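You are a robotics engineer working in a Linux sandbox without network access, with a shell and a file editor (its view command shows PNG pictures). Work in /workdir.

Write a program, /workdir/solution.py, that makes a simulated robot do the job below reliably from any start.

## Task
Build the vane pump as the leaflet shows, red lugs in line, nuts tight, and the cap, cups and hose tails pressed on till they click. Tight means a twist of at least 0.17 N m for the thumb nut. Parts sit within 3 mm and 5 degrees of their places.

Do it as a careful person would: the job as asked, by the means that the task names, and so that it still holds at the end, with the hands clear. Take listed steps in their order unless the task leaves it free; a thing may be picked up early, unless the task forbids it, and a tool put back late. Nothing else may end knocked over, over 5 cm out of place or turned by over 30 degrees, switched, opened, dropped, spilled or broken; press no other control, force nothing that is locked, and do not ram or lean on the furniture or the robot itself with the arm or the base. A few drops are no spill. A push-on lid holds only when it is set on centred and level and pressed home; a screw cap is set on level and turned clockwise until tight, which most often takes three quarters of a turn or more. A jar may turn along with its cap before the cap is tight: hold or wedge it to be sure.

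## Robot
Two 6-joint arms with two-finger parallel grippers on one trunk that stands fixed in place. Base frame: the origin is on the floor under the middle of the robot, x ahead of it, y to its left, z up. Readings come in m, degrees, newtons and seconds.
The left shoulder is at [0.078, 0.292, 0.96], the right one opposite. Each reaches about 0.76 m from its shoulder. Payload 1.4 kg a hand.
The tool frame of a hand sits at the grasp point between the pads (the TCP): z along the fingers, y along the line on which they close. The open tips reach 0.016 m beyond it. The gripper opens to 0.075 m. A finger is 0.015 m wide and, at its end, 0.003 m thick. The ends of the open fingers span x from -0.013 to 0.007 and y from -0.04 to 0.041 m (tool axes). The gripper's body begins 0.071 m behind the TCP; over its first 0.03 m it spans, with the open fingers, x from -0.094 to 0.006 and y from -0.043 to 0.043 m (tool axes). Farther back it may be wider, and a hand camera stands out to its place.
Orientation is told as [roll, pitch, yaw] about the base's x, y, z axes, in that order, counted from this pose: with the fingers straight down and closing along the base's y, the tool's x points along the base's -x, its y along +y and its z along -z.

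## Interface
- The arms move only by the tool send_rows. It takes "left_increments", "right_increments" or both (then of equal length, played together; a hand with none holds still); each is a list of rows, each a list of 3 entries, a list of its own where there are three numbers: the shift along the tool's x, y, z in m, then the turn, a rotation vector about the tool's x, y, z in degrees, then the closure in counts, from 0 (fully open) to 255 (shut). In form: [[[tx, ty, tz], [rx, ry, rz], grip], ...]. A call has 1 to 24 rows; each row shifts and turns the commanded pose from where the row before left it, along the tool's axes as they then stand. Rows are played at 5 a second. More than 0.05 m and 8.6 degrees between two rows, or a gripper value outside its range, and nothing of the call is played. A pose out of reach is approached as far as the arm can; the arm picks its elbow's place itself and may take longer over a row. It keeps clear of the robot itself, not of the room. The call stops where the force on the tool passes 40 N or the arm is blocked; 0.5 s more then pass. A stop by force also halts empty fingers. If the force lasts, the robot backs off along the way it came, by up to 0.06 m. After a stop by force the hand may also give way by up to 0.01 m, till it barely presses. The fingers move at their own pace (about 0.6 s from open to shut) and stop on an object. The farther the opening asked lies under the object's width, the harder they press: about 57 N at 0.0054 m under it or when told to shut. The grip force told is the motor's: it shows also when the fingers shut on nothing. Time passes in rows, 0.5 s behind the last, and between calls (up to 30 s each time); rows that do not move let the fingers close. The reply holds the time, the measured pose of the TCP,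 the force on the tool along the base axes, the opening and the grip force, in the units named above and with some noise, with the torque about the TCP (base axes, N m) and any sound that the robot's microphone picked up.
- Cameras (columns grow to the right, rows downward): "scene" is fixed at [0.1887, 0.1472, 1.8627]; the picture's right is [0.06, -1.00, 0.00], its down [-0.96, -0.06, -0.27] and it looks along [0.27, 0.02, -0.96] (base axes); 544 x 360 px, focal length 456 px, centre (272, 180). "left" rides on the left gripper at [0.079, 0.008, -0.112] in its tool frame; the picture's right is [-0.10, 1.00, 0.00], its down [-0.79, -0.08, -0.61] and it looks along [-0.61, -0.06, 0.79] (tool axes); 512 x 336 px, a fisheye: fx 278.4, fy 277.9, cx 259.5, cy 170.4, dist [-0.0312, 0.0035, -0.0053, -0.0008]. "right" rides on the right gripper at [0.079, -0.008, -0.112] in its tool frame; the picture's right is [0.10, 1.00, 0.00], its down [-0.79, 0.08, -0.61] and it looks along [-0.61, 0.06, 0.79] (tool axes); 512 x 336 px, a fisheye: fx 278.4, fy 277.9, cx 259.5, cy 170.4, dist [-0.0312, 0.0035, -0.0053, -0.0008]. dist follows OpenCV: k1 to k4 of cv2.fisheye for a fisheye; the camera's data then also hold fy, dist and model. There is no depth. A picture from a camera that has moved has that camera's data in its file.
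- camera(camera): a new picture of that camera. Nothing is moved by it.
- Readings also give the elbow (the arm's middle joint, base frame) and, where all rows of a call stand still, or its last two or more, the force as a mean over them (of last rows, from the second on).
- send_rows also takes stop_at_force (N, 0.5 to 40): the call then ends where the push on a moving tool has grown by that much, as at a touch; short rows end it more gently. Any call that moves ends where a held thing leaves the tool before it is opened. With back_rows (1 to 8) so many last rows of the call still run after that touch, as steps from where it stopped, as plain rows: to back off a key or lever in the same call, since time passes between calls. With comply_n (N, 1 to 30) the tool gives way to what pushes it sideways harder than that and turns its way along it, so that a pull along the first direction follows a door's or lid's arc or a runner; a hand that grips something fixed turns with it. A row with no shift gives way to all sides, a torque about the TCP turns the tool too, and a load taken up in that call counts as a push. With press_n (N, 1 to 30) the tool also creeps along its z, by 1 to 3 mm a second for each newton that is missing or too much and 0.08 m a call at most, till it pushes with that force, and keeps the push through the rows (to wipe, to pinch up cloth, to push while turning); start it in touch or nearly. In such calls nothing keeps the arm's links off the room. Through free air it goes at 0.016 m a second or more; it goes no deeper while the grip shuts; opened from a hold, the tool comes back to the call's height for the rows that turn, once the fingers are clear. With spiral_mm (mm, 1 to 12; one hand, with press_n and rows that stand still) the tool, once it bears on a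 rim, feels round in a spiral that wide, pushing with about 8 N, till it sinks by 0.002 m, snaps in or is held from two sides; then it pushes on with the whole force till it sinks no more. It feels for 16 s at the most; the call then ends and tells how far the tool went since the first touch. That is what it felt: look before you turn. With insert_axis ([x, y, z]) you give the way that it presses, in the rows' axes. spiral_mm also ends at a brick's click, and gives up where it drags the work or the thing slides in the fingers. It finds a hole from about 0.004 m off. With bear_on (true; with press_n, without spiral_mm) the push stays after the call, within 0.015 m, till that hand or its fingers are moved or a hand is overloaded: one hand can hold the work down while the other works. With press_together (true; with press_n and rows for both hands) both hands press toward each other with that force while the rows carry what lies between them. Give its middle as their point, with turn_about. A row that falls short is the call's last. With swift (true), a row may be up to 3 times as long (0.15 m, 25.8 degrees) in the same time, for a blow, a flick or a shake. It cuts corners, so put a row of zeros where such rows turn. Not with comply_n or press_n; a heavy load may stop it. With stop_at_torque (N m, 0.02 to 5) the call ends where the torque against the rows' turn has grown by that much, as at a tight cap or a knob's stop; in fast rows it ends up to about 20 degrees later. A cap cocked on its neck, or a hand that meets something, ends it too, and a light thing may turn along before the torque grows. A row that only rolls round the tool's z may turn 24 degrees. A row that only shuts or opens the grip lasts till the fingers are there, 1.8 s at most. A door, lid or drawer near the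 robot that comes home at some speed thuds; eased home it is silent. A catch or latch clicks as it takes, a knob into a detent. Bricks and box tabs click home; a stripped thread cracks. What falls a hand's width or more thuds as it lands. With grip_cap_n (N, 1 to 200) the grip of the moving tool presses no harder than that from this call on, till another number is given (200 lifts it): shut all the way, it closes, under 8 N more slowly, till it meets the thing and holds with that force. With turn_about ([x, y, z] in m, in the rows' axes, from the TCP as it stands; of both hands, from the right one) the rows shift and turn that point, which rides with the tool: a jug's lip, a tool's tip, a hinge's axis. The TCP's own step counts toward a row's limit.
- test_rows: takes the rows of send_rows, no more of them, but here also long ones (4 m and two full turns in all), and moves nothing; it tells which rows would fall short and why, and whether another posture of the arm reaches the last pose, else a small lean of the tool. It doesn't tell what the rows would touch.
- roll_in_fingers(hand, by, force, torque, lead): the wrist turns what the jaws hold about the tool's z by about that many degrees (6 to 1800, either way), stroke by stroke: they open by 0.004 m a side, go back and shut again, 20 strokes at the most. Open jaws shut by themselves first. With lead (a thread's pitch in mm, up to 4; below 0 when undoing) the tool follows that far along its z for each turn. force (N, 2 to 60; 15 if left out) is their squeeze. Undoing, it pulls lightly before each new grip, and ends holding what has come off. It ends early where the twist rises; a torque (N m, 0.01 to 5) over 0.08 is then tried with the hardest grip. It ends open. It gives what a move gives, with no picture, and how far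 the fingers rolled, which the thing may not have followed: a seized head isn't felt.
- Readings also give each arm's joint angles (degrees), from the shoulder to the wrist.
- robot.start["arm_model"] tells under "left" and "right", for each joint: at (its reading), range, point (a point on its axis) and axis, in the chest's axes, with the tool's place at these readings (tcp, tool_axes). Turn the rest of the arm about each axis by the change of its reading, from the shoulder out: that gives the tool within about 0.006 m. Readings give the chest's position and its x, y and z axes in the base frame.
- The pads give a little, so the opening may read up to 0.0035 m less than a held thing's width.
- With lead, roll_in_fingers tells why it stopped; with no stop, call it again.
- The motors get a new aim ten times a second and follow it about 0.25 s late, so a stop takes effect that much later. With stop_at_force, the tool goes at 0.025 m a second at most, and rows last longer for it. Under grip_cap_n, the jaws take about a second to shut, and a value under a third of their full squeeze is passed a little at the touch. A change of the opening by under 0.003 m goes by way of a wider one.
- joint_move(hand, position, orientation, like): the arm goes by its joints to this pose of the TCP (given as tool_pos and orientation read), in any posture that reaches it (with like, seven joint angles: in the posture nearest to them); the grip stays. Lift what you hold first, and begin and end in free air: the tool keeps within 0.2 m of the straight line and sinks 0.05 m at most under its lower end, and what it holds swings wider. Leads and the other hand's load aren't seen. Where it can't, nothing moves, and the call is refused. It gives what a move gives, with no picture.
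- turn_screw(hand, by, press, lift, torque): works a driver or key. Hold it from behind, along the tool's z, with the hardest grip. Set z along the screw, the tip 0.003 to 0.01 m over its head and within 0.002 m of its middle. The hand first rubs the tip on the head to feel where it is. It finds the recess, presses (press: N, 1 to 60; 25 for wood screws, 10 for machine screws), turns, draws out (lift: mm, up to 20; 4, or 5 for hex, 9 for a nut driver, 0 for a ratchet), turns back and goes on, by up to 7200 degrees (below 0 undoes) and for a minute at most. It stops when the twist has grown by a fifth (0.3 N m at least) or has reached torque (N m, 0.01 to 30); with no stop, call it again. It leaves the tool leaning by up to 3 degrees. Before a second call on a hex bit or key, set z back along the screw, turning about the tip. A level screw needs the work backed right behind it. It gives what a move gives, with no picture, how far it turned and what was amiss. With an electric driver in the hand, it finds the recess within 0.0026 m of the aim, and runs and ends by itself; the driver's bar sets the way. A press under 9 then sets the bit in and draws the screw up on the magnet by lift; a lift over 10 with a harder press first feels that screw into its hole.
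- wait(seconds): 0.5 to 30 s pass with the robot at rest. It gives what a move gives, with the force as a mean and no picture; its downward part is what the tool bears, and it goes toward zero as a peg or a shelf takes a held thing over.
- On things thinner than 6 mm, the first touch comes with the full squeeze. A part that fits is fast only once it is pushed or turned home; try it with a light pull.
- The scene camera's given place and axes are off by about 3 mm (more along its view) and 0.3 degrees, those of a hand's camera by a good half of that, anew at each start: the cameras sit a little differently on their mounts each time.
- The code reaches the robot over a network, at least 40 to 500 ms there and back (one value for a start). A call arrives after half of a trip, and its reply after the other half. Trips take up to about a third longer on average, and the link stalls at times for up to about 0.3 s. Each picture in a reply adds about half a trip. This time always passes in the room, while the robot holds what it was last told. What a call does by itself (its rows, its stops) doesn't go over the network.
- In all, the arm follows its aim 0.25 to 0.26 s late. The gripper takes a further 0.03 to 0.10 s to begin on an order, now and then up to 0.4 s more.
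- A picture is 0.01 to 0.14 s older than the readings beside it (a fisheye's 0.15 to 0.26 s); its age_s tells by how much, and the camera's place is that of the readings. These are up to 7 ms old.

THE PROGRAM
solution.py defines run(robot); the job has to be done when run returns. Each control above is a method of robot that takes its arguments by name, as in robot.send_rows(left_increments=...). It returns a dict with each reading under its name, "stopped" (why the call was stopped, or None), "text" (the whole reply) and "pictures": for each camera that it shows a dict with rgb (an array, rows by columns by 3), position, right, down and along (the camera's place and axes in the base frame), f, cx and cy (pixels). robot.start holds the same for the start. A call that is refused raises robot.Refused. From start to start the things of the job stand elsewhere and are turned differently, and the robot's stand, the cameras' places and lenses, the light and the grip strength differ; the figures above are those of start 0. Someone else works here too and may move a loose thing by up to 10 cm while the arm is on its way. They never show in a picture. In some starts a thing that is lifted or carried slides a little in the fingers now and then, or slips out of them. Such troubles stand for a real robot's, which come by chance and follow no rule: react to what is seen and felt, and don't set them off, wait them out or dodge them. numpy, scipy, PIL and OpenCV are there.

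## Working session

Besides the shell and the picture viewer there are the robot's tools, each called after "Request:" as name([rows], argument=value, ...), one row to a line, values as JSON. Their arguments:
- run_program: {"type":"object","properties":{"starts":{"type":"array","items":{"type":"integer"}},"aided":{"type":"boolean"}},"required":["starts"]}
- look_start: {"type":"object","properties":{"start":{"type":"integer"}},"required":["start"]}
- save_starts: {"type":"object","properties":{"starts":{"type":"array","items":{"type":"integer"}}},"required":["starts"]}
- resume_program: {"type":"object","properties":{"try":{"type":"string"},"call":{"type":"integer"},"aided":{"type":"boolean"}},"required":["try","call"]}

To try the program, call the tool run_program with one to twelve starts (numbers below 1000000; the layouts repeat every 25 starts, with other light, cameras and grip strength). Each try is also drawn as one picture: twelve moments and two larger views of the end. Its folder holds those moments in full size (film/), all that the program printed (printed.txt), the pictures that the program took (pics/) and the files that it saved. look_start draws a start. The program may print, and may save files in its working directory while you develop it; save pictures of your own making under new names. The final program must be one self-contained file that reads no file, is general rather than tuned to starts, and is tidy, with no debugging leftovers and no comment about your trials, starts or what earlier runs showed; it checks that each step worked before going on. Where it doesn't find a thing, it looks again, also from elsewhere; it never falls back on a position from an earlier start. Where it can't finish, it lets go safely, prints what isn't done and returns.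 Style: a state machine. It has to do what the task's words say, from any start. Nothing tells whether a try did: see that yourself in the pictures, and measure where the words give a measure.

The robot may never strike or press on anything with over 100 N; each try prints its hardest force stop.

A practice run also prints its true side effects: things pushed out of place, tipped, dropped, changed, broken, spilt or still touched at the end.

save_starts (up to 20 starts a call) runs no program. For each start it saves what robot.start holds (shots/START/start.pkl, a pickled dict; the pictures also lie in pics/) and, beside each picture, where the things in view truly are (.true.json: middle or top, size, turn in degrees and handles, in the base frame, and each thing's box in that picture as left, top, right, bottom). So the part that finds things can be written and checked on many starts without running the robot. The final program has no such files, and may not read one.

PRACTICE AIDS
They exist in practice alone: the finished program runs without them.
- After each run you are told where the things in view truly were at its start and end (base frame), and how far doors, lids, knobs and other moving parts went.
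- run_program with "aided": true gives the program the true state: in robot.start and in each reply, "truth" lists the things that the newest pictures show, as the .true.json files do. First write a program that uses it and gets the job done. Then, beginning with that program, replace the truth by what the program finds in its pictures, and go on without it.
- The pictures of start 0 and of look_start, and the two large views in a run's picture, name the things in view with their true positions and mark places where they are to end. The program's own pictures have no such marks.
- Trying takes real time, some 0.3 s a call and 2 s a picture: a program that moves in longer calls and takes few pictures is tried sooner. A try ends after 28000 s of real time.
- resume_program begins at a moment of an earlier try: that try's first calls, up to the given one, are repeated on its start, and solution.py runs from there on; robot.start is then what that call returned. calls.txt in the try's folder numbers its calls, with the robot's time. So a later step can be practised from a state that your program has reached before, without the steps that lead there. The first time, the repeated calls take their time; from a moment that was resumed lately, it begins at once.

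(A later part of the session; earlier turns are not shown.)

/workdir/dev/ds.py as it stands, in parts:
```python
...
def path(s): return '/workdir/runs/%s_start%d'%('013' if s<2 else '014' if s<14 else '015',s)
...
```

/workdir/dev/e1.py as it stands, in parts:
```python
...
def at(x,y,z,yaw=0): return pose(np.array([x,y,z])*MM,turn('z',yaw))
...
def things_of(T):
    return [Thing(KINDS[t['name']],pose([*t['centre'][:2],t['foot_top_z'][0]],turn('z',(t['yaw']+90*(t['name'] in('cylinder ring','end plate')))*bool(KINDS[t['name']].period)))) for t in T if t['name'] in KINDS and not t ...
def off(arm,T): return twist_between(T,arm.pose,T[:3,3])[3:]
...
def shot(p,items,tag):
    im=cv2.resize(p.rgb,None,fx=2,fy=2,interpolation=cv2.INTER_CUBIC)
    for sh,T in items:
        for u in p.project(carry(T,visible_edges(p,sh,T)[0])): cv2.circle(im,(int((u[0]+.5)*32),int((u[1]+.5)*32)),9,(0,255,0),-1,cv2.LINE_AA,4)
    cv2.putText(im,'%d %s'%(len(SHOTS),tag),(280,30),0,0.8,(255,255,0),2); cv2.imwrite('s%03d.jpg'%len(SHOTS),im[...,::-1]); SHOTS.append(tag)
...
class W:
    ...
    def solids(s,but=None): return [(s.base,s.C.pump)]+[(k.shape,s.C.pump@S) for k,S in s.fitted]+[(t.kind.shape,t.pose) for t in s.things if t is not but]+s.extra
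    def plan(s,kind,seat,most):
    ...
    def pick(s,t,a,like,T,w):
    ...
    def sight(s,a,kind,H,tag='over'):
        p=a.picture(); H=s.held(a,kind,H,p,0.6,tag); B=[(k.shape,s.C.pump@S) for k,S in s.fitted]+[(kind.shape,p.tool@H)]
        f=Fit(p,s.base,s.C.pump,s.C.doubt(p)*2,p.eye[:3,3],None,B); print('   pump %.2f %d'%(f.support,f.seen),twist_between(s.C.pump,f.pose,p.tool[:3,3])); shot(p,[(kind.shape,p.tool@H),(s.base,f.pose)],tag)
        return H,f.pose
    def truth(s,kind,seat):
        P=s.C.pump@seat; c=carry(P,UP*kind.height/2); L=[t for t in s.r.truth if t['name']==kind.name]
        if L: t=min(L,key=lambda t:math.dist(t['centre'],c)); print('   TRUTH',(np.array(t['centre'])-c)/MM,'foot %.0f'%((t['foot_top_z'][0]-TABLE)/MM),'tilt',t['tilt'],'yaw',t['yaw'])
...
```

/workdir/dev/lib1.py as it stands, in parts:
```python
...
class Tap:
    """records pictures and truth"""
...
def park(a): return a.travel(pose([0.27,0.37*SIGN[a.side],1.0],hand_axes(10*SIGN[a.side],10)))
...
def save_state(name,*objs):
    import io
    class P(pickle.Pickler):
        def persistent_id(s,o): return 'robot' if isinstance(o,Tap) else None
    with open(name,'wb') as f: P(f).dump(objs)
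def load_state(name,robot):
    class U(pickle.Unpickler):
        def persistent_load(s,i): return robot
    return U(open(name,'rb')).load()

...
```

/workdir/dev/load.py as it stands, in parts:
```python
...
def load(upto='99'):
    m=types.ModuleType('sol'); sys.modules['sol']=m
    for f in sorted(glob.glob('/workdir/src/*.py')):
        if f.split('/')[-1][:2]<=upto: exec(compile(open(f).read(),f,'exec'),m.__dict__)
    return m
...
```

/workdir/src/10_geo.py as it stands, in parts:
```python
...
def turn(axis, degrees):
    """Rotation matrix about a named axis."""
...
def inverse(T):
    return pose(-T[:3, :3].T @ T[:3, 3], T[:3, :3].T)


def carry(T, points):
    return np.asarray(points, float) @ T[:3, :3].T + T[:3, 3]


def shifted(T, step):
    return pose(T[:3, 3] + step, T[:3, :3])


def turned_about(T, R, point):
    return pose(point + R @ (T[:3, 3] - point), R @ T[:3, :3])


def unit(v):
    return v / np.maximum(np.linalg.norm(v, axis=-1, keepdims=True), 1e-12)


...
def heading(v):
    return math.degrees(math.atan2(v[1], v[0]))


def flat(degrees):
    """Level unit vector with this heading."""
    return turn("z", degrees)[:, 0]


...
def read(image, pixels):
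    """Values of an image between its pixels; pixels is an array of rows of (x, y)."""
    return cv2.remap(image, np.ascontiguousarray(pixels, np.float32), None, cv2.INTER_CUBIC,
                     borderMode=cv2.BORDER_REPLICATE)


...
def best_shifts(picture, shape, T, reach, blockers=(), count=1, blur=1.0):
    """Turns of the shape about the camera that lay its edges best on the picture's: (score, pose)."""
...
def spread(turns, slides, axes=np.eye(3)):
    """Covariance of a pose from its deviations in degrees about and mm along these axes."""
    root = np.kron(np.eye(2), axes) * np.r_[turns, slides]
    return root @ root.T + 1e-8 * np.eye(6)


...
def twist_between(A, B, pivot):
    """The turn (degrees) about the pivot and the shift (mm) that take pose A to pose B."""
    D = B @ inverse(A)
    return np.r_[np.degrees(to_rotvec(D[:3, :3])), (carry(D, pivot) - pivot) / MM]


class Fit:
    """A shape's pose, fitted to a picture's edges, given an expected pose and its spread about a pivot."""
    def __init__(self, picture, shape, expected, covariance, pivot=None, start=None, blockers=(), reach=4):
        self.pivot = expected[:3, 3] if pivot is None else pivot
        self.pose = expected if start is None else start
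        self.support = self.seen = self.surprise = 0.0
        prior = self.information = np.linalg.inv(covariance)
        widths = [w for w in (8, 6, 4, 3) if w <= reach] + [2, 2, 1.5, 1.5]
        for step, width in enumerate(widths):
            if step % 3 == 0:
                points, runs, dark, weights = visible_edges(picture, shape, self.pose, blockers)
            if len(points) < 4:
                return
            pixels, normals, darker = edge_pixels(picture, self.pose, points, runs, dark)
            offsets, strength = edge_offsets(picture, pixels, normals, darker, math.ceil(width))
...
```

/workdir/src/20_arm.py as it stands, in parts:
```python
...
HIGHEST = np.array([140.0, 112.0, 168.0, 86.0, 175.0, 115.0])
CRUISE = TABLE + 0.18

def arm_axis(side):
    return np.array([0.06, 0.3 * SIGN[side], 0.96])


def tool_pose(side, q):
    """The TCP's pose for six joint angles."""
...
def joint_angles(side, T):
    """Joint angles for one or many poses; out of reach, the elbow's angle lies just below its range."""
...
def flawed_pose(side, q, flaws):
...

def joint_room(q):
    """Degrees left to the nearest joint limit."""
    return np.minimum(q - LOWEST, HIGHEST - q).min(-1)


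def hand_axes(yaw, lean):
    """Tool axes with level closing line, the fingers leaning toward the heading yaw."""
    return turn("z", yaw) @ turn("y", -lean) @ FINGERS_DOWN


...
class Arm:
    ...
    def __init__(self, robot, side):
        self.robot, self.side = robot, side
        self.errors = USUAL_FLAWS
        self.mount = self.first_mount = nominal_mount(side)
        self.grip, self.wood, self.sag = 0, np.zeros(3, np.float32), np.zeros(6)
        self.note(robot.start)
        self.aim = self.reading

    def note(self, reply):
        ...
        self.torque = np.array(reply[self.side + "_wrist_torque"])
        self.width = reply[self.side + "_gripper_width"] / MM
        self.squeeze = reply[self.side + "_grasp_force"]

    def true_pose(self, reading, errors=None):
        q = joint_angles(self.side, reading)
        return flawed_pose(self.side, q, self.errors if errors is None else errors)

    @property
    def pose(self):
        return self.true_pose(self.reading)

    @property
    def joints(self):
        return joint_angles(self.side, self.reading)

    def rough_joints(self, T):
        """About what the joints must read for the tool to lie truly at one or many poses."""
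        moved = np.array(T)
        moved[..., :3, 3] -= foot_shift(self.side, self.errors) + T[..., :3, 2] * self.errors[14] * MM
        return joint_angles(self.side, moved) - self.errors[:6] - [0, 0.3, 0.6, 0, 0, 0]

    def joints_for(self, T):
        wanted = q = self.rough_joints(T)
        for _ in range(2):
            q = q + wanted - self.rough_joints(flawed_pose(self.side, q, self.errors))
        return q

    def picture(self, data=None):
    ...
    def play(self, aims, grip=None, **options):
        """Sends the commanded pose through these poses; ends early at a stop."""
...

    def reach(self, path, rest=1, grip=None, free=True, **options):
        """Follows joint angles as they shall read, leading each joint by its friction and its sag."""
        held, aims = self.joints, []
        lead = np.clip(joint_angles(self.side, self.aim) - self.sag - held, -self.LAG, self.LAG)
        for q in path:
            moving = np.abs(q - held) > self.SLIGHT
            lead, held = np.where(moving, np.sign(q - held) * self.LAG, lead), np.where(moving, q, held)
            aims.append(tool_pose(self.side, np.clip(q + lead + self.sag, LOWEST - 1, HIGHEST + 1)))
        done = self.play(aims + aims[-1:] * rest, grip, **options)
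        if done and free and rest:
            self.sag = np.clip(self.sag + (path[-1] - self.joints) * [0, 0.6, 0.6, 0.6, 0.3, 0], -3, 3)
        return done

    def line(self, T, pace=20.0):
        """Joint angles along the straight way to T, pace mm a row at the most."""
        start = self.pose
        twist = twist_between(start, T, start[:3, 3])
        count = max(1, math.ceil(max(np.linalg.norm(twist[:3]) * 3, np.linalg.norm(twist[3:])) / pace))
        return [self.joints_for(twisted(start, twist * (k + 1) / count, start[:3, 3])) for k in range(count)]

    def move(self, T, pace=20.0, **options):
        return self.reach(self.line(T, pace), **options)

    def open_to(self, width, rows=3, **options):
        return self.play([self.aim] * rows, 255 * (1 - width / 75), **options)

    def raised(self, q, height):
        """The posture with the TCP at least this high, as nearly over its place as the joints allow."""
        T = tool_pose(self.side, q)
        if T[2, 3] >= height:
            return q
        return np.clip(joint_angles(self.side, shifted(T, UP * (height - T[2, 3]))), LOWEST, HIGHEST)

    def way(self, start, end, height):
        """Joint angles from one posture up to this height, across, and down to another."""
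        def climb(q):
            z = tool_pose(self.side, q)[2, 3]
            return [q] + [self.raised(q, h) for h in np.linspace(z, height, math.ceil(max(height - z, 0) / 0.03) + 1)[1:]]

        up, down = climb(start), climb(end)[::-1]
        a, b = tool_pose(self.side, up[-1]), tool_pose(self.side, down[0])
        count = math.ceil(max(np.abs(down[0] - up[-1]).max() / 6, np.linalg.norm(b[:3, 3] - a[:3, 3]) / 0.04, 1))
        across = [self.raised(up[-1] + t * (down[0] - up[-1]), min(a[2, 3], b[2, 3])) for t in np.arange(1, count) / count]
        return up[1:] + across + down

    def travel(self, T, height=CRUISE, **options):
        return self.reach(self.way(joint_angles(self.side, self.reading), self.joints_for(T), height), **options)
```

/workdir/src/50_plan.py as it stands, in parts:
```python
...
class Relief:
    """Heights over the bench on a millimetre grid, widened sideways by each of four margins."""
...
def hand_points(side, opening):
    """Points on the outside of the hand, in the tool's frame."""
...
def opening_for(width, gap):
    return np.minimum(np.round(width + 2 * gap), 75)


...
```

View /workdir/v/a.png

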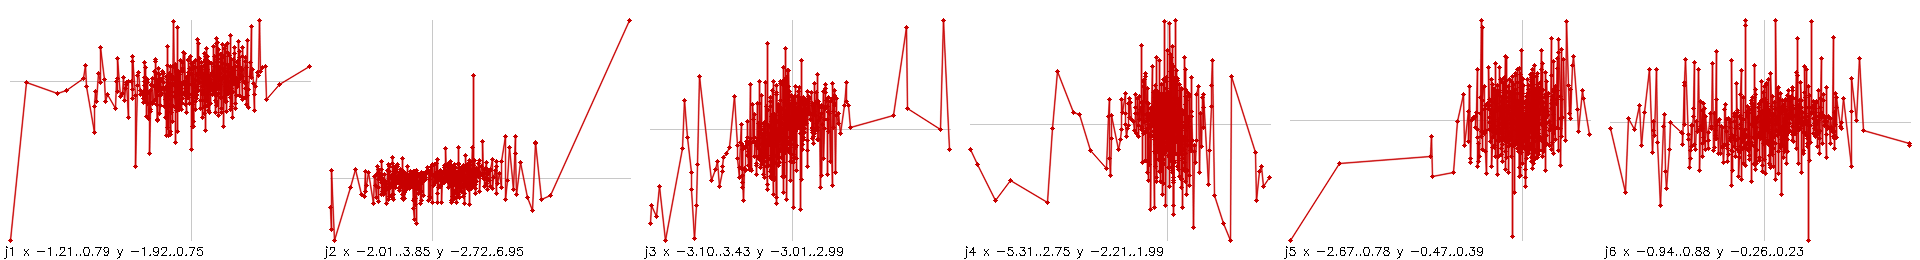

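```bash
cd /workdir; cat >> dev/e1.py <<'E'
def jac(side,q):
    T=tool_pose(side,q); return np.array([twist_between(T,tool_pose(side,q+d),T[:3,3]) for d in np.eye(6)*0.01]).T/0.01*np.r_[[1]*3,[MM*180/math.pi]*3][:,None]
E
cat > solution.py <<'E'
import sys,os; sys.path.insert(0,'/workdir/dev')
from e1 import *
@logged
def run(robot):
    r=Tap(robot); arms,C,T=load_state('/workdir/runs/019_start21/state.pkl',r); left,right=arms; out=[]
    for a in arms: a.sag=np.zeros(6)
    K=np.array([80,80,80,10,10,10.])
    for a,G in ((right,pose([0.535,-0.30,0.756],hand_axes(0,30))),(left,pose([0.40,0.2,0.756],hand_axes(60,35))),(left,pose([0.62,0.33,0.756],hand_axes(0,25)))):
        a.travel(shifted(G,UP*0.02)); a.move(shifted(G,-UP*0.003),5,free=False); q0=a.joints; P=a.pose; J=jac(a.side,q0); print('q',q0,off(a,G))
        for F in ((0,0,3),(0,0,6),(0,0,10),(0,0,15),(0,0,20),(0,0,25),(0,4,20),(0,-4,20),(4,0,20),(-4,0,20),(0,0,10),(0,0,3)):
            q=q0-np.degrees(J[3:].T@F/K); A=tool_pose(a.side,q); a.play([A]*4)
            print(F,a.force,a.torque,twist_between(P,a.pose,P[:3,3]),q-a.joints); out.append(np.r_[np.radians(q-a.joints),-jac(a.side,a.joints).T@np.r_[a.torque,a.force]])
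        a.move(shifted(G,UP*0.03))
    for a in arms: park(a)
    O=np.array(out)
    for j in range(6): k,b=np.polyfit(O[:,j],O[:,6+j],1); print(j+1,'K %.1f b %.2f rms %.3f'%(k,b,np.std(O[:,6+j]-k*O[:,j]-b)))
E
```

```text
(no output)
```

Request:
resume_program(try="019_start21", call=43)

```text
start 21: the program ran to its end; ended at 165 s after 48 calls; force stops 0; side effects: none; picture: runs/024_start21/film.png
truly, at the start (base frame, m): slotted rotor middle [0.302, -0.022, 0.755], turned -81.0 degrees; cylinder ring middle [0.504, 0.246, 0.755], turned 70.0 degrees; end plate middle [0.471, 0.421, 0.75], turned 111.0 degrees; carbon vane middle [0.306, 0.421, 0.763], turned -2.0 degrees; carbon vane middle [0.305, 0.389, 0.763], turned -2.0 degrees; carbon vane middle [0.303, 0.357, 0.763], turned -2.0 degrees; carbon vane middle [0.302, 0.325, 0.763], turned -2.0 degrees; ball bearing middle [0.25, -0.294, 0.744], turned 21.0 degrees; felt filter middle [0.251, -0.128, 0.753], turned 59.0 degrees; felt filter middle [0.309, -0.38, 0.753], turned -70.0 degrees; thumb nut middle [0.262, -0.209, 0.752], turned 109.0 degrees; thumb nut middle [0.596, -0.365, 0.752], turned 136.0 degrees; thumb nut middle [0.611, -0.287, 0.752], turned -83.0 degrees; blue hose tail middle [0.594, 0.037, 0.761], turned 133.0 degrees; red hose tail middle [0.481, -0.206, 0.761], turned 29.0 degrees; bearing cap middle [0.298, 0.094, 0.757], turned -43.0 degrees
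truly, at the end (base frame, m): slotted rotor middle [0.302, -0.022, 0.755], turned -81.0 degrees; cylinder ring middle [0.504, 0.246, 0.755], turned 70.0 degrees; end plate middle [0.471, 0.421, 0.75], turned 111.0 degrees; carbon vane middle [0.306, 0.421, 0.763], turned -2.0 degrees; carbon vane middle [0.305, 0.389, 0.763], turned -2.0 degrees; carbon vane middle [0.303, 0.357, 0.763], turned -2.0 degrees; carbon vane middle [0.302, 0.325, 0.763], turned -2.0 degrees; dowel pin middle [0.62, -0.138, 0.754], turned -70.0 degrees; dowel pin middle [0.615, -0.071, 0.754], turned -143.0 degrees; ball bearing middle [0.25, -0.294, 0.744], turned 21.0 degrees; felt filter middle [0.251, -0.128, 0.753], turned 59.0 degrees; felt filter middle [0.309, -0.38, 0.753], turned -70.0 degrees; thumb nut middle [0.262, -0.209, 0.752], turned 109.0 degrees; thumb nut middle [0.596, -0.365, 0.752], turned 136.0 degrees; thumb nut middle [0.611, -0.287, 0.752], turned -83.0 degrees; blue hose tail middle [0.594, 0.037, 0.761], turned 133.0 degrees
```

```bash
cd /workdir; cat $(ls -d runs/* | tail -1)/log.txt | tr -s ' '
```

```text
q [-0.3 45.5 97.57 10.03 90.08 1.34] [-0.49 -0.06 -0.06]
(0, 0, 3) [ 1.95 -0.16 2.97] [-0.02 0.05 0.02] [ 0.01 0.1 -0.1 -0.49 -0.51 -0.32] [ 0.06 0.96 0.54 1.14 -0. -0.05]
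(0, 0, 6) [-0.29 -0.27 4.97] [-0.03 -0.03 -0.02] [ 0.01 0.2 -0.1 -0.87 -0.41 -0.63] [ 0.05 1.91 1.1 2.26 0. -0.06]
(0, 0, 10) [ 1.02 0.26 10.95] [-0.04 -0.04 -0.04] [ 0.01 0.2 -0.2 -1.35 -1.54 -1.13] [ 0.18 3.22 1.69 4.01 0.04 -0.04]
(0, 0, 15) [-1.06 0.02 15. ] [-0.01 -0.08 -0.03] [-0.07 0.5 -0.15 -2.32 -1.33 -1.78] [ 0.13 4.77 2.71 5.7 -0.01 -0.01]
(0, 0, 20) [-2.19 0.11 21.76] [ 0.01 -0.2 -0.02] [-0.07 0.79 -0.15 -3.97 -1.44 -2.93] [ 0.15 6.37 3.48 7.59 0.02 -0.01]
(0, 0, 25) [-2.16 0.18 25.03] [-0.04 -0.16 -0.02] [-0.14 1.49 -0.09 -7.57 -1.04 -5.03] [ 0.08 7.96 4.14 9.2 -0.03 -0.01]
(0, 4, 20) [-2.11 3.92 20.94] [ 0.05 -0.16 0.01] [-0.41 0.9 -0.44 -4.07 -4.06 -2.75] [-1.02 6.35 3.61 7.34 3.48 -0.95]
(0, -4, 20) [-0.72 -3.43 20.29] [-0.08 -0.16 -0.05] [ 0.37 0.68 0.2 -4.57 1.48 -2.79] [ 1.32 6.54 3.14 7.91 -3.33 0.92]
(4, 0, 20) [ 1.68 0.21 20.1 ] [-0.01 -0.11 -0.03] [ 0.15 -0.9 -0.1 2.74 -1.12 0.07] [ 0.19 7.07 4.6 14.58 0.27 -0.07]
(-4, 0, 20) [-2.47 -0.25 18.4 ] [ 0.01 -0.1 0.01] [ 0.08 -0.3 -0.05 -0.66 -1.23 -2.12] [0.19 5.86 1.97 3.62 0.2 0.06]
(0, 0, 10) [1.36 0.07 9.92] [ 0.03 -0.12 0.06] [-0.01 -0.4 -0. -0.96 -0.72 -1.59] [0.09 3.38 0.98 5.16 0.07 0.06]
(0, 0, 3) [1.72 0.17 1.43] [-0.05 -0.08 -0.06] [ 0.08 -0.3 -0.15 -0.29 -2.05 -0.23] [0.28 1.14 0.05 1.85 0.14 0.07]
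q [ 25.69 35.19 115.49 28.03 124.03 84.88] [-1.54 -1.95 0.17]
(0, 0, 3) [-1.09 2.04 4.92] [ 0. -0.04 -0.03] [-0.09 0.05 -0. -0.9 -1.4 0.18] [-0.23 0.74 0.39 -0.2 -0.88 -0.26]
(0, 0, 6) [ 0.5 -0.1 6.89] [-0.04 0.02 0.04] [-0.13 0.17 0.05 -1.19 -1.4 -0.03] [-0.2 1.4 0.82 -0.3 -1.77 -0.28]
(0, 0, 10) [-0.38 0.77 10.9 ] [-0.01 0. 0.04] [-0.22 0.22 0.05 -1.57 -1.59 -0.62] [-0.22 2.28 1.24 -0.16 -2.97 -0.27]
(0, 0, 15) [-0.31 0.68 15.22] [-0.01 0.01 0.03] [-0.26 0.35 0. -2.06 -1.99 -1.03] [-0.27 3.39 1.87 -0.17 -4.51 -0.24]
(0, 0, 20) [-0.79 0.22 20.58] [ 0. -0.09 0.04] [-0.18 0.49 0.12 -2.24 -1.29 -1.44] [-0.19 4.44 2.58 -0.28 -6.15 -0.24]
(0, 0, 25) [-1.66 1.33 25.15] [-0.01 -0.11 0.04] [-0.21 0.61 -0.03 -2.73 -1.58 -1.84] [-0.22 5.58 3.14 -0.18 -7.69 -0.08]
(0, 4, 20) [-1.53 4.24 20.13] [ 0.07 -0.11 0. ] [-0.39 0.52 -0.04 -2.36 -3.08 -1.54] [ 0.6 4.16 2.14 -2.64 -9.31 0.23]
(0, -4, 20) [ 0.62 -3.61 18.22] [-0.07 -0.1 0.07] [ 0.21 0.73 0.21 -4.18 1.89 -1.54] [-0.93 4.88 2.63 2.05 -3.02 -0.57]
(4, 0, 20) [ 2.9 0.97 18.16] [ 0.06 -0.16 -0.02] [ 0.18 1.24 -0.12 -6.74 -0. -2.58] [-0.04 5.02 3.18 4.26 -7.72 -0.98]
(-4, 0, 20) [-5. 1.26 20.18] [ 0. -0.06 0.05] [-0.22 0.22 0.35 -0.76 -0.89 -1.41] [-0.34 3.83 1.61 -5.01 -4.64 0.51]
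(0, 0, 10) [ 0.33 -0.01 10.04] [0.01 0.01 0. ] [-0. 0.19 -0.09 -1.58 -1.8 -0.73] [-0.34 2.2 1.28 -0.18 -3.18 -0.24]
(0, 0, 3) [-0.17 0.98 4.09] [ 0. -0.07 -0.01] [ 0.34 -0.02 0.02 -1.11 -1.32 0.16] [-0.42 0.6 0.52 -0.46 -1.3 -0.49]
q [-3.48 66.58 53.61 36.15 88.58 -3. ] [-1.55 -0.61 0.9 ]
(0, 0, 3) [-5.26 -0.28 3.59] [ 0.02 -0.09 0. ] [ 0. 0.2 0. -0.39 -0.49 -0.31] [-0.05 1.02 0.9 0.65 -0. -0.05]
(0, 0, 6) [-3.38 0.07 6.73] [-0.02 0. -0.02] [ 0.09 0.5 -0.06 -0.77 -0.89 -0.82] [-0.13 1.9 2.05 1.09 -0.08 -0.02]
(0, 0, 10) [ 2.28 0.31 11.84] [ 0. -0.03 -0.01] [ 0.09 0.5 0.04 -1.56 -0.88 -1.8 ] [-0.13 3.61 2.34 2.78 -0.08 -0.11]
(0, 0, 15) [ 1.86 -0.1 15.58] [-0.01 -0.02 0. ] [ 0.09 0.49 0.14 -2.73 0.91 -2.67] [ 0.07 5.81 2.66 4.87 0. -0.02]
(0, 0, 20) [ 1.04 -0.05 20.34] [ 0.02 -0.07 0.04] [ 0.09 0.89 0.14 -4.98 0.54 -4.75] [ 0.03 7.79 3.24 6.53 0.02 -0.05]
(0, 0, 25) [-0.17 0.02 24.84] [-0.01 -0.12 0.01] [-0. 1.28 0.11 -7.53 -0.33 -6.93] [-0.02 9.84 3.63 8.29 0.12 -0.09]
(0, 4, 20) [-0.44 3.94 21.11] [ 0.05 -0.08 -0.01] [-0.27 0.79 -0.22 -5.4 -3.42 -4.85] [ 1.35 8.11 2.68 7.27 -3.42 0.87]
(0, -4, 20) [-2.94 -3.72 20.32] [-0.09 -0.13 -0.01] [ 0.45 0.89 0.41 -4.58 3.7 -4.15] [-1.36 7.65 3.53 5.97 3.47 -0.95]
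(4, 0, 20) [ 3.24 0.06 19.2 ] [-0.04 -0.05 0. ] [ 0.18 -0.89 0.08 3.82 0.27 0.11] [-0.13 8.2 5.21 12.85 0.23 -0.07]
(-4, 0, 20) [-0.37 0.33 18.74] [-0.04 -0.03 0. ] [ 0.18 -0.6 -0.02 1.18 -1.09 -3.44] [-0.08 7.2 2.32 2.63 -0.22 -0.09]
(0, 0, 10) [-2.16 -0.52 8.43] [ 0.04 -0.13 0.03] [ 0.18 -0.3 0.08 0.6 0.79 -2.36] [ 0.02 3.81 1.61 4.11 -0.08 0.01]
(0, 0, 3) [0.09 0.03 3.8 ] [ 0.03 -0.1 0. ] [ 0.18 -0.79 0.08 2.94 0.28 -0.28] [-0.04 1.16 0.37 2.04 -0.14 -0.05]
1 K 73.1 b 0.13 rms 0.351
2 K 77.7 b 0.25 rms 0.487
3 K 81.0 b 0.24 rms 1.042
4 K 9.5 b -0.05 rms 0.368
5 K 11.1 b -0.01 rms 0.075
6 K 10.1 b 0.02 rms 0.048
real 33.5503613948822
```

```bash
cd /workdir/dev
python - <<'E'
from e1 import *
from scipy.optimize import nnls
L=pickle.load(open('/workdir/runs/024_start21/lags.pkl','rb')); L=[l for l in L if len(l['aims'])==4 and np.ptp(l['aims'],axis=0).max()<1e-6]; print(len(L))
A=[];b=[]
for g in range(3):
    G=L[g*12:g*12+12]; X=[];Y=[]
    for l in G:
        J=jac(l['side'],l['q'])[3:]; tau=np.radians(l['aims'][-1]-l['q'])*[80,80,80,10,10,10]
        X.append(J*np.radians(tau)*1000); Y.append(carry(tool_pose(l['side'],l['q']),[0,0,0.013])*1000)
    X,Y=np.array(X),np.array(Y); w=np.array([.5,.5,1]); A.append(((X-X.mean(0))*w[:,None]).reshape(-1,6)); b.append(((Y-Y.mean(0))*w).ravel())
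A,b=np.concatenate(A),np.concatenate(b)
E,_=nnls(A,b); print(E.round(3).tolist(),np.std(A@E-b),np.std(b))
M=np.array([[1,1,1,0,0,0],[0,0,0,1,1,1]]).T; E,_=nnls(A@M,b); print(E.round(3).tolist(),np.std(A@M@E-b))
E
```

```text
36
[0.0, 0.045, 0.0, 0.0, 0.47, 21.265] 0.9521566479443722 1.2719333624658244
[0.035, 0.0] 1.0364667533323004
```

```bash
cd /workdir; python - <<'E'
p='/workdir/src/20_arm.py'; s=open(p).read()
a=s.index('    def reach(self, path'); b=s.index('    def line(self, T')
s=s[:a]+'''    def reach(self, path, rest=1, grip=None, pushes=None, **options):
        """Follows joint angles as they shall read, leading each joint by its friction and its sag.

        In touch with something, pushes gives the force and torque that the tool shall exert, for all rows or each."""
        held, aims, free = self.joints, [], pushes is None
        lead = np.clip(joint_angles(self.side, self.aim) - self.sag - self.strain - held, -self.LAG, self.LAG)
        for q, push in zip(path, np.broadcast_to(np.zeros(6) if free else pushes, (len(path), 6))):
            moving = np.abs(q - held) > self.SLIGHT
            lead, held = np.where(moving, np.sign(q - held) * self.LAG, lead), np.where(moving, q, held)
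            self.strain = strain_for(self.side, q, push) if push.any() else np.zeros(6)
            aims.append(tool_pose(self.side, np.clip(q + lead + self.sag + self.strain, *COMMANDABLE)))
        done = self.play(aims + aims[-1:] * rest, grip, **options)
        if done and free and rest:
            self.sag = np.clip(self.sag + (path[-1] - self.joints) * [0, 0.6, 0.6, 0.6, 0.3, 0], -5, 5)
        return done

'''+s[b:]
s=s.replace("self.wood, self.sag = 0, np.zeros(3, np.float32), np.zeros(6)","self.wood = 0, np.zeros(3, np.float32)\n        self.sag = self.strain = np.zeros(6)")
s=s.replace('''CRUISE = TABLE''','''COMMANDABLE = np.array([[-146.0, -86.0, 23.0, -87.5, 3.0, -117.5], [170.0, 116.0, 173.0, 87.5, 177.0, 117.5]])
STIFFNESS = np.array([80.0, 80.0, 80.0, 10.0, 10.0, 10.0])
CRUISE = TABLE''')
s=s.replace('''def joint_room(q):''','''def strain_for(side, q, push):
    """How far the soft joints must be aimed beyond q for the tool to exert this torque and force."""
    T = tool_pose(side, q)
    rates = np.array([twist_between(T, tool_pose(side, q + step), T[:3, 3]) for step in 0.01 * np.eye(6)]) / 0.01
    return np.degrees(rates @ (push * np.repeat([1, math.degrees(MM)], 3)) / STIFFNESS)


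def downward(newtons):
    return np.multiply.outer(newtons, [0, 0, 0, 0, 0, -1.0])


def joint_room(q):''')
s=s.replace("        self.aim = self.reading\n        if not self.stopped:","        self.aim, self.strain = self.reading, np.zeros(6)\n        if not self.stopped:")
open(p,'w').write(s)
E
cat >> dev/e1.py <<'E'
def fresh(r,name='/workdir/runs/019_start21/state.pkl'):
    arms,C,T=load_state(name,r)
    for a in arms: a.sag=a.strain=np.zeros(6)
    return W(r,arms,C,things_of(T))
E
cat > solution.py <<'E'
import sys,os; sys.path.insert(0,'/workdir/dev')
from e1 import *
@logged
def run(robot):
    r=Tap(robot); w=fresh(r); C=w.C
    kind,seat,entry,most=(DOWEL,at(*DOWELS[0],HOUSING-14),14,6)
    cost,t,a,like,G,wd,goal,lift=w.plan(kind,seat,most)
    H=w.pick(t,a,like,G,wd); S=inverse(C.pump)@goal
    a.travel(shifted(goal@inverse(H),UP*(entry+18)*MM),height=0.9); H,P=w.sight(a,kind,H); E=shifted(P@S@inverse(H),UP*entry*MM)
    save_state('state.pkl',w,a,kind,seat,H,P,S,E); print('saved at',r.n); R=turn('z',heading(a.pose[:3,3]-arm_axis(a.side)))
    def rel(): return (a.pose@H-shifted(P@S,UP*entry*MM))[:3,3]@R/MM
    z=2
    for d in [(-7,0)]+[(x,y) for x in (-3,-1.5,0,1.5,3) for y in (-2,-1,0,1,2)]:
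        X=shifted(E,R@[*d,0]*MM)
        a.reach([a.joints_for(T) for T in (shifted(a.pose,UP*(z+6-rel()[2])*MM),shifted(X,UP*(z+8)*MM),shifted(X,UP*(z+8)*MM),shifted(X,UP*(z+5)*MM),shifted(X,UP*(z+2.5)*MM))]); r0=rel()
        a.reach([a.joints_for(shifted(X,UP*z*MM))]*3,pushes=downward([0,3,6]),rest=2); print(d,r0,rel(),a.force)
        if d[0]==-7: z=rel()[2]+0.5
    a.move(shifted(a.pose,UP*0.03))
E
```

```text
(no output)
```

Request:
resume_program(try="019_start21", call=43, aided=true)

```text
start 21: the program ran to its end; ended at 191 s after 63 calls; force stops 0; side effects: vp dowel0 is still touched; picture: runs/025_start21/film.png
truly, at the start (base frame, m): slotted rotor middle [0.302, -0.022, 0.755], turned -81.0 degrees; cylinder ring middle [0.504, 0.246, 0.755], turned 70.0 degrees; end plate middle [0.471, 0.421, 0.75], turned 111.0 degrees; carbon vane middle [0.306, 0.421, 0.763], turned -2.0 degrees; carbon vane middle [0.305, 0.389, 0.763], turned -2.0 degrees; carbon vane middle [0.303, 0.357, 0.763], turned -2.0 degrees; carbon vane middle [0.302, 0.325, 0.763], turned -2.0 degrees; ball bearing middle [0.25, -0.294, 0.744], turned 21.0 degrees; felt filter middle [0.251, -0.128, 0.753], turned 59.0 degrees; felt filter middle [0.309, -0.38, 0.753], turned -70.0 degrees; thumb nut middle [0.262, -0.209, 0.752], turned 109.0 degrees; thumb nut middle [0.596, -0.365, 0.752], turned 136.0 degrees; thumb nut middle [0.611, -0.287, 0.752], turned -83.0 degrees; blue hose tail middle [0.594, 0.037, 0.761], turned 133.0 degrees; red hose tail middle [0.481, -0.206, 0.761], turned 29.0 degrees; bearing cap middle [0.298, 0.094, 0.757], turned -43.0 degrees
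truly, at the end (base frame, m): slotted rotor middle [0.302, -0.022, 0.755], turned -81.0 degrees; cylinder ring middle [0.504, 0.246, 0.755], turned 70.0 degrees; end plate middle [0.471, 0.421, 0.75], turned 111.0 degrees; carbon vane middle [0.306, 0.421, 0.763], turned -2.0 degrees; carbon vane middle [0.305, 0.389, 0.763], turned -2.0 degrees; carbon vane middle [0.303, 0.357, 0.763], turned -2.0 degrees; carbon vane middle [0.302, 0.325, 0.763], turned -2.0 degrees; dowel pin middle [0.473, 0.082, 0.83], turned -21.0 degrees; dowel pin middle [0.615, -0.071, 0.754], turned -143.0 degrees; felt filter middle [0.251, -0.128, 0.753], turned 59.0 degrees; felt filter middle [0.309, -0.38, 0.753], turned -70.0 degrees; thumb nut middle [0.262, -0.209, 0.752], turned 109.0 degrees; thumb nut middle [0.596, -0.365, 0.752], turned 136.0 degrees; thumb nut middle [0.611, -0.287, 0.752], turned -83.0 degrees; blue hose tail middle [0.594, 0.037, 0.761], turned 133.0 degrees; red hose tail middle [0.481, -0.206, 0.761], turned 29.0 degrees
```

```bash
cd /workdir; cat $(ls -d runs/* | tail -1)/log.txt | tr -s ' '; sed -n '50,58p' $(ls -d runs/* | tail -1)/calls.txt | cut -c1-150
```

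```text
 look hover 0.53 61 [ 0.01 -0. 0. -2.1 1.7 -0.43]
 off [ 0.92 -0.81 0.66]
 off [ 1.71 -0.8 2.83]
 look at 0.53 61 [-0.06 -0.04 -0. 0.34 1.09 0.37]
 miss [ 1.38 -1.89 2.47]
 closed 6.6 34.4 [ 0.48 0.3 -0.16]
 held lifted 0.78 23 [-0.45 -0.58 0.29 -0.43 0.51 -0.34]
 held over 0.78 23 [-0.06 -0.07 0.04 -0.06 0.05 -0.07]
 pump 0.78 404 [ 0. 0.34 0.19 -1.67 0.11 -1.44]
saved at 10
(-7, 0) [-4.87 -0.33 3.08] [-5.47 -1.54 2.12] [2.88 2.43 6.59]
(-3, -2) [-3.87 -2.49 4.29] [-4.99 -2.76 1.62] [1.64 1.5 8.28]
(-3, -1) [-4.2 -0.9 3.19] [-5.01 -1.27 1.81] [-4.23 -3.49 6.05]
(-3, 0) [-3.47 -1.09 3.09] [-5.66 -1.11 1.9 ] [-0.92 -1.25 6.23]
(-3, 1) [-2.49 1.12 8.58] [-4.68 0.52 1.71] [2.1 1.58 8.2 ]
(-3, 2) [-4.85 1.2 3.06] [-5.17 0.92 1.78] [-0.42 -0.83 6.38]
(-1.5, -2) [-1.32 -2.34 7.29] [-3.24 -2.72 1.64] [-3.84 -2.77 6.35]
(-1.5, -1) [-1.28 -0.58 2.89] [-2.47 -0.3 -1.74] [0.21 0.54 2.11]
(-1.5, 0) [-1.09 -1.14 0.99] [-2.78 -0.51 -7.02] [1.66 1.69 0.95]
(-1.5, 1) [-3.34 -0.19 3.37] [-4.62 -0.53 1.85] [-1.66 -1.71 5.03]
(-1.5, 2) [-0.55 1.57 7.92] [-4.02 1.21 1.7 ] [-1.25 -1.97 6.28]
(0, -2) [ 0.31 -3.61 10.22] [-2.32 -2.78 1.63] [-1.47 -1.64 6.5 ]
(0, -1) [-0.62 -1.47 5.7 ] [-2.87 -1.44 1.63] [1.09 0.42 7.91]
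(0, 0) [ 0.66 -1.11 6.1 ] [-1.73 -1.75 1.54] [0.8 0.35 8.45]
(0, 1) [ 1.05 -0.8 5.34] [-0.5 -0.72 1.97] [ 0.22 -0.4 4.71]
(0, 2) [-0.22 1.79 3.83] [-2.53 1.25 -9.72] [-0.65 -0.78 2.73]
(1.5, -2) [-1.07 -1.54 -0.03] [-2.22 -2.15 -6.34] [-0.83 0.21 1.4 ]
(1.5, -1) [ 1.06 -0.35 4.27] [-0.27 -1.47 1.59] [0.9 0.6 6.27]
(1.5, 0) [ 2.78 -0.78 5.61] [ 0.31 -0.86 1.83] [0.85 0.54 6.73]
(1.5, 1) [1.63 0.2 3.97] [-0.74 -0.17 1.57] [-2. -1.96 5.73]
(1.5, 2) [-0.47 0.84 3.81] [-2.35 0.4 -7.63] [-0.95 -0.13 1.09]
(3, -2) [ 5.01 -2.36 9.63] [ 1.67 -3.18 1.5 ] [-4.29 -2.47 5.98]
(3, -1) [ 4.86 -1.78 3.91] [ 3.32 -2.34 2.14] [1.58 1.36 5.52]
(3, 0) [ 2.93 -1.32 2.7 ] [ 1.75 -2.54 1.94] [3.68 2.85 8.09]
(3, 1) [ 1.43 -0.24 5.04] [ 0.87 -1.08 1.56] [-3.03 -2.7 6.55]
(3, 2) [ 2.6 -0.22 3.85] [1.33 0.3 1.65] [3.39 1.9 8.78]
real 70.60889410972595
50 88.2 s send_rows
51 88.4 s camera
52 92.2 s send_rows
53 92.4 s camera
54 94.5 s send_rows
55 96.1 s send_rows
56 98.0 s send_rows
57 99.7 s send_rows
58 101.8 s send_rows
```

```bash
cd /workdir
python - <<'E'
p='/workdir/src/20_arm.py'; s=open(p).read()
a=s.index('    def way(self, start')
s=s[:a]+'''    def climb(self, q, height):
        z = tool_pose(self.side, q)[2, 3]
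        return [self.raised(q, h) for h in np.linspace(z, height, math.ceil(max(height - z, 0) / 0.02) + 1)]

    def travel(self, T, relief=None, load=np.zeros((0, 3)), **options):
        """Goes up, across and down to T, high enough for the hand and the points of its load to clear the relief."""
        start, end = self.joints, self.joints_for(T)
        count = math.ceil(max(np.abs(end - start).max() / 6, math.dist(self.pose[:3, 3], T[:3, 3]) / 0.035, 1))
        across, heights = np.linspace(start, end, count + 1), np.full(count + 1, CRUISE)
        if relief:
            poses = np.array([flawed_pose(self.side, q, self.errors) for q in np.linspace(start, end, 4 * count + 1)])
            depths = relief.depths(poses, np.r_[hand_points(self.side, round(self.width)), load])[-1]
            needed = np.pad(poses[:, 2, 3] + (depths + 15) * MM + self.reading[2, 3] - self.pose[2, 3], 4, "edge")
            needed = np.array([needed[4 * k:4 * k + 9].max() for k in range(count + 1)])
            heights = np.minimum(np.maximum.accumulate(needed), np.maximum.accumulate(needed[::-1])[::-1])
        path = [self.raised(q, height) for q, height in zip(across[1:-1], heights[1:])]
        return self.reach(self.climb(start, heights[0])[1:] + path + self.climb(end, heights[-1])[::-1], **options)
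'''
open(p,'w').write(s)
p='/workdir/src/10_geo.py'; s=open(p).read()
s+='''
    @property
    def doubt(self):
        """Covariance of the fitted pose about the pivot, allowing for errors that neighbouring edge points share."""
        return np.linalg.inv(self.prior + (self.information - self.prior) / 4)
'''
s=s.replace("prior = self.information = np.linalg.inv(covariance)","prior = self.prior = self.information = np.linalg.inv(covariance)")
open(p,'w').write(s)
E
cat >> dev/e1.py <<'E'

def flatten(kind,T): return pose(T[:3,3],turn('z',heading(T[:,0])))
class W2(W):
    def near(s,T,but=None): return [(sh,P) for sh,P in s.solids(but) if math.dist(P[:2,3],T[:2,3])<0.2]
    def look(s,a,t,cov,reach,tag):
        p=a.picture(); B=s.near(t.pose,t); c=carry(t.pose,UP*t.kind.height/2)
        fits=[Fit(p,t.kind.shape,t.pose,cov,c,T,B) for _,T in (best_shifts(p,t.kind.shape,t.pose,reach,B,count=3) if reach else [(0,None)])]
        f=max(fits,key=lambda f:f.support-0.02*f.surprise); print('   look',tag,'%.2f %d'%(f.support,f.seen),twist_between(t.pose,f.pose,c)[2:],'sd',np.diag(f.doubt)[3:]**.5); shot(p,[(t.kind.shape,f.pose)],tag)
        t.pose=flatten(t.kind,f.pose); return f.doubt
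    def pick(s,t,a,like,T,w):
        t.pose=like; G=inverse(like)@T; op=opening_for(w,7); R=Relief(s.solids())
        a.travel(shifted(T,UP*0.05),R,grip=255*(1-op/75)); cov=s.look(a,t,spread([.3,.3,3 if t.kind.period else .01],[4,4,1.5]),14,'hover')
        for h in (0.02,0): a.move(shifted(t.pose@G,UP*h),10); print('   off',off(a,shifted(t.pose@G,UP*h)))
        s.look(a,t,cov+spread([.1,.1,.1*bool(t.kind.period)],[.4]*3),0,'at'); P=a.pose; print('   miss',off(a,t.pose@G))
        a.open_to(0,1,grip_cap_n=t.kind.squeeze); print('   closed %.1f %.1f'%(a.width,a.squeeze),off(a,P))
        H=inverse(a.pose)@t.pose; H[1,3]-=carry(H,carry(G,PAD))[1]; sag=a.sag; X=shifted(a.pose,UP*0.04)
        a.move(X,10); print('   lifted',off(a,X),a.force,(a.sag-sag)/.6); p=a.picture(); H=s.held(a,t.kind,H,p,1,'lifted'); shot(p,[(t.kind.shape,p.tool@H)],'held'); s.things.remove(t)
        return H
    def work_in(s,a,kind,H,goal,entry,release,N=6):
        E=goal@inverse(H); ahead=unit(np.cross(E[:3,1],UP)); side=np.cross(UP,ahead); R=np.stack([ahead,side,UP],1)
        def rel(): return (a.pose@H-goal)[:3,3]@R/MM
        def pt(x,y,z,yaw=0): return a.joints_for(shifted(turned_about(E,turn('z',yaw),goal[:3,3]),R@[x,y,z]*MM))
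        a.move(shifted(E,UP*(entry+7)*MM),7); print('   above',rel()-[0,0,entry],twist_between(goal,a.pose@H,goal[:3,3])[:3])
        a.reach([pt(0,0,entry+z) for z in (4,2,0,0)],pushes=downward([0,0,1,3])); print('   touch',rel()-[0,0,entry],a.force); top=min(rel()[2],entry+3); top=max(top,entry-1); stuck=0
        for k in range(14):
            x,y,z=rel(); inside=z<top-3
            if z<release+1.5 or stuck>=3: break
            if inside:
                amp=1+stuck; yaw=(1+1.5*stuck)*bool(kind.period)
                rows=[pt(x+amp*math.cos(u),y+amp*math.sin(u),max(z-i*.8,release-1),yaw*math.sin(u)) for i,u in enumerate(np.arange(8)*math.pi/4)]+[pt(x,y,max(z-6.4,release-1))]
                a.reach(rows,pushes=downward(N+2*stuck)); stuck=stuck+1 if rel()[2]>z-1 else 0
            else:
                y0=[0,.9,-.9,1.8,-1.8,0,2.7,-2.7][k%8]; amp=5+min(k,4)*.7; yaw=[0,1,-1,2,-2][k%5]*bool(kind.period)*.6
                rows=[pt(amp*u,y0+v,z,yaw) for u,v in zip((0,-.5,-1,-1,-.6,-.2,.2,.6,1,1,.6,.2,0),[0,0,0,0,-.3,-.3,-.3,-.3,-.3,.3,.3,.3,0])]
                a.reach(rows,pushes=downward(N))
            print('   in ' if inside else '   rub',rel(),a.force,a.stopped or '')
        a.reach([a.joints]*2,pushes=np.zeros(6)); print('   eased',rel(),twist_between(goal,a.pose@H,goal[:3,3])[:3])
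        return rel()
    def fit(s,kind,seat,entry,most,release=True):
        C=s.C; cost,t,a,like,G,wd,goal,lift=s.plan(kind,seat,most); print('##',kind.name,'%.1f'%cost,a.side,a.joints_for(G).round(),'lift %.1f'%lift,'call',s.r.n,'t',a.reply['time'])
        if getattr(s,'busy',a) is not a: park(s.busy)
        s.busy=a; H=s.pick(t,a,like,G,wd); S=inverse(C.pump)@goal
        a.travel(shifted(goal@inverse(H),UP*(entry+18)*MM),Relief(s.solids()),carry(H,kind.points)); H,P=s.sight(a,kind,H)
        s.work_in(a,kind,H,P@S,entry,lift); s.last=(a,kind,seat,H,P,S,wd)
        if release: s.let_go()
    def let_go(s):
        a,kind,seat,H,P,S,wd=s.last
        a.open_to(wd+5); a.move(shifted(a.pose,UP*0.04),10); a.sag=np.zeros(6); p=a.picture(); shot(p,[(kind.shape,P@S)],'after'); s.truth(kind,seat); s.fitted.append((kind,seat))
    def save(s,name): save_state(name+'.pkl',s); print('saved',name,'at',s.r.n)
SEQ=[(DOWEL,at(*h,HOUSING-14),14,6) for h in DOWELS]+[(ROTOR,at(SHAFT_X,0,HOUSING),SHAFT_TOP-HOUSING,12),(RING,at(0,0,HOUSING),STUD_TOP-HOUSING,18)]
SEQ+=[(VANE,at(*(flat(a)[:2]*19.8+[SHAFT_X,0]),HOUSING,a),30,18) for a in (0,90,180,270)]+[(PLATE,at(0,0,81.2),SHAFT_TOP-81.2,5)]
E
cat > solution.py <<'E'
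import sys,os; sys.path.insert(0,'/workdir/dev')
from e1 import *
@logged
def run(robot):
    r=Tap(robot); r.n=43; w=fresh(r); w.__class__=W2
    for k,step in enumerate(SEQ[:4]): w.fit(*step); w.save('w%d'%k)
    park(w.busy)
E
```

```text
(no output)
```

Request:
resume_program(try="019_start21", call=43, aided=true)

```text
start 21: the program ran to its end; ended at 285 s after 100 calls; force stops 0; side effects: none; picture: runs/026_start21/film.png
truly, at the start (base frame, m): slotted rotor middle [0.302, -0.022, 0.755], turned -81.0 degrees; cylinder ring middle [0.504, 0.246, 0.755], turned 70.0 degrees; end plate middle [0.471, 0.421, 0.75], turned 111.0 degrees; carbon vane middle [0.306, 0.421, 0.763], turned -2.0 degrees; carbon vane middle [0.305, 0.389, 0.763], turned -2.0 degrees; carbon vane middle [0.303, 0.357, 0.763], turned -2.0 degrees; carbon vane middle [0.302, 0.325, 0.763], turned -2.0 degrees; ball bearing middle [0.25, -0.294, 0.744], turned 21.0 degrees; felt filter middle [0.251, -0.128, 0.753], turned 59.0 degrees; felt filter middle [0.309, -0.38, 0.753], turned -70.0 degrees; thumb nut middle [0.262, -0.209, 0.752], turned 109.0 degrees; thumb nut middle [0.596, -0.365, 0.752], turned 136.0 degrees; thumb nut middle [0.611, -0.287, 0.752], turned -83.0 degrees; blue hose tail middle [0.594, 0.037, 0.761], turned 133.0 degrees; red hose tail middle [0.481, -0.206, 0.761], turned 29.0 degrees; bearing cap middle [0.298, 0.094, 0.757], turned -43.0 degrees
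truly, at the end (base frame, m): slotted rotor middle [0.447, 0.045, 0.807], turned -89.0 degrees; cylinder ring middle [0.447, 0.045, 0.832], turned -90.0 degrees; end plate middle [0.471, 0.421, 0.75], turned 111.0 degrees; dowel pin middle [0.477, 0.084, 0.806], turned -21.0 degrees; dowel pin middle [0.471, 0.01, 0.794], turned -82.0 degrees; ball bearing middle [0.25, -0.294, 0.744], turned 21.0 degrees; felt filter middle [0.251, -0.128, 0.753], turned 59.0 degrees; felt filter middle [0.309, -0.38, 0.753], turned -70.0 degrees; thumb nut middle [0.262, -0.209, 0.752], turned 109.0 degrees; thumb nut middle [0.596, -0.365, 0.752], turned 136.0 degrees; thumb nut middle [0.611, -0.287, 0.752], turned -83.0 degrees; blue hose tail middle [0.594, 0.037, 0.761], turned 133.0 degrees; red hose tail middle [0.481, -0.206, 0.761], turned 29.0 degrees; bearing cap middle [0.298, 0.094, 0.757], turned -43.0 degrees; filter cup middle [0.557, -0.117, 0.76], turned 8.0 degrees; filter cup middle [0.436, -0.403, 0.76], turned -31.0 degrees
```

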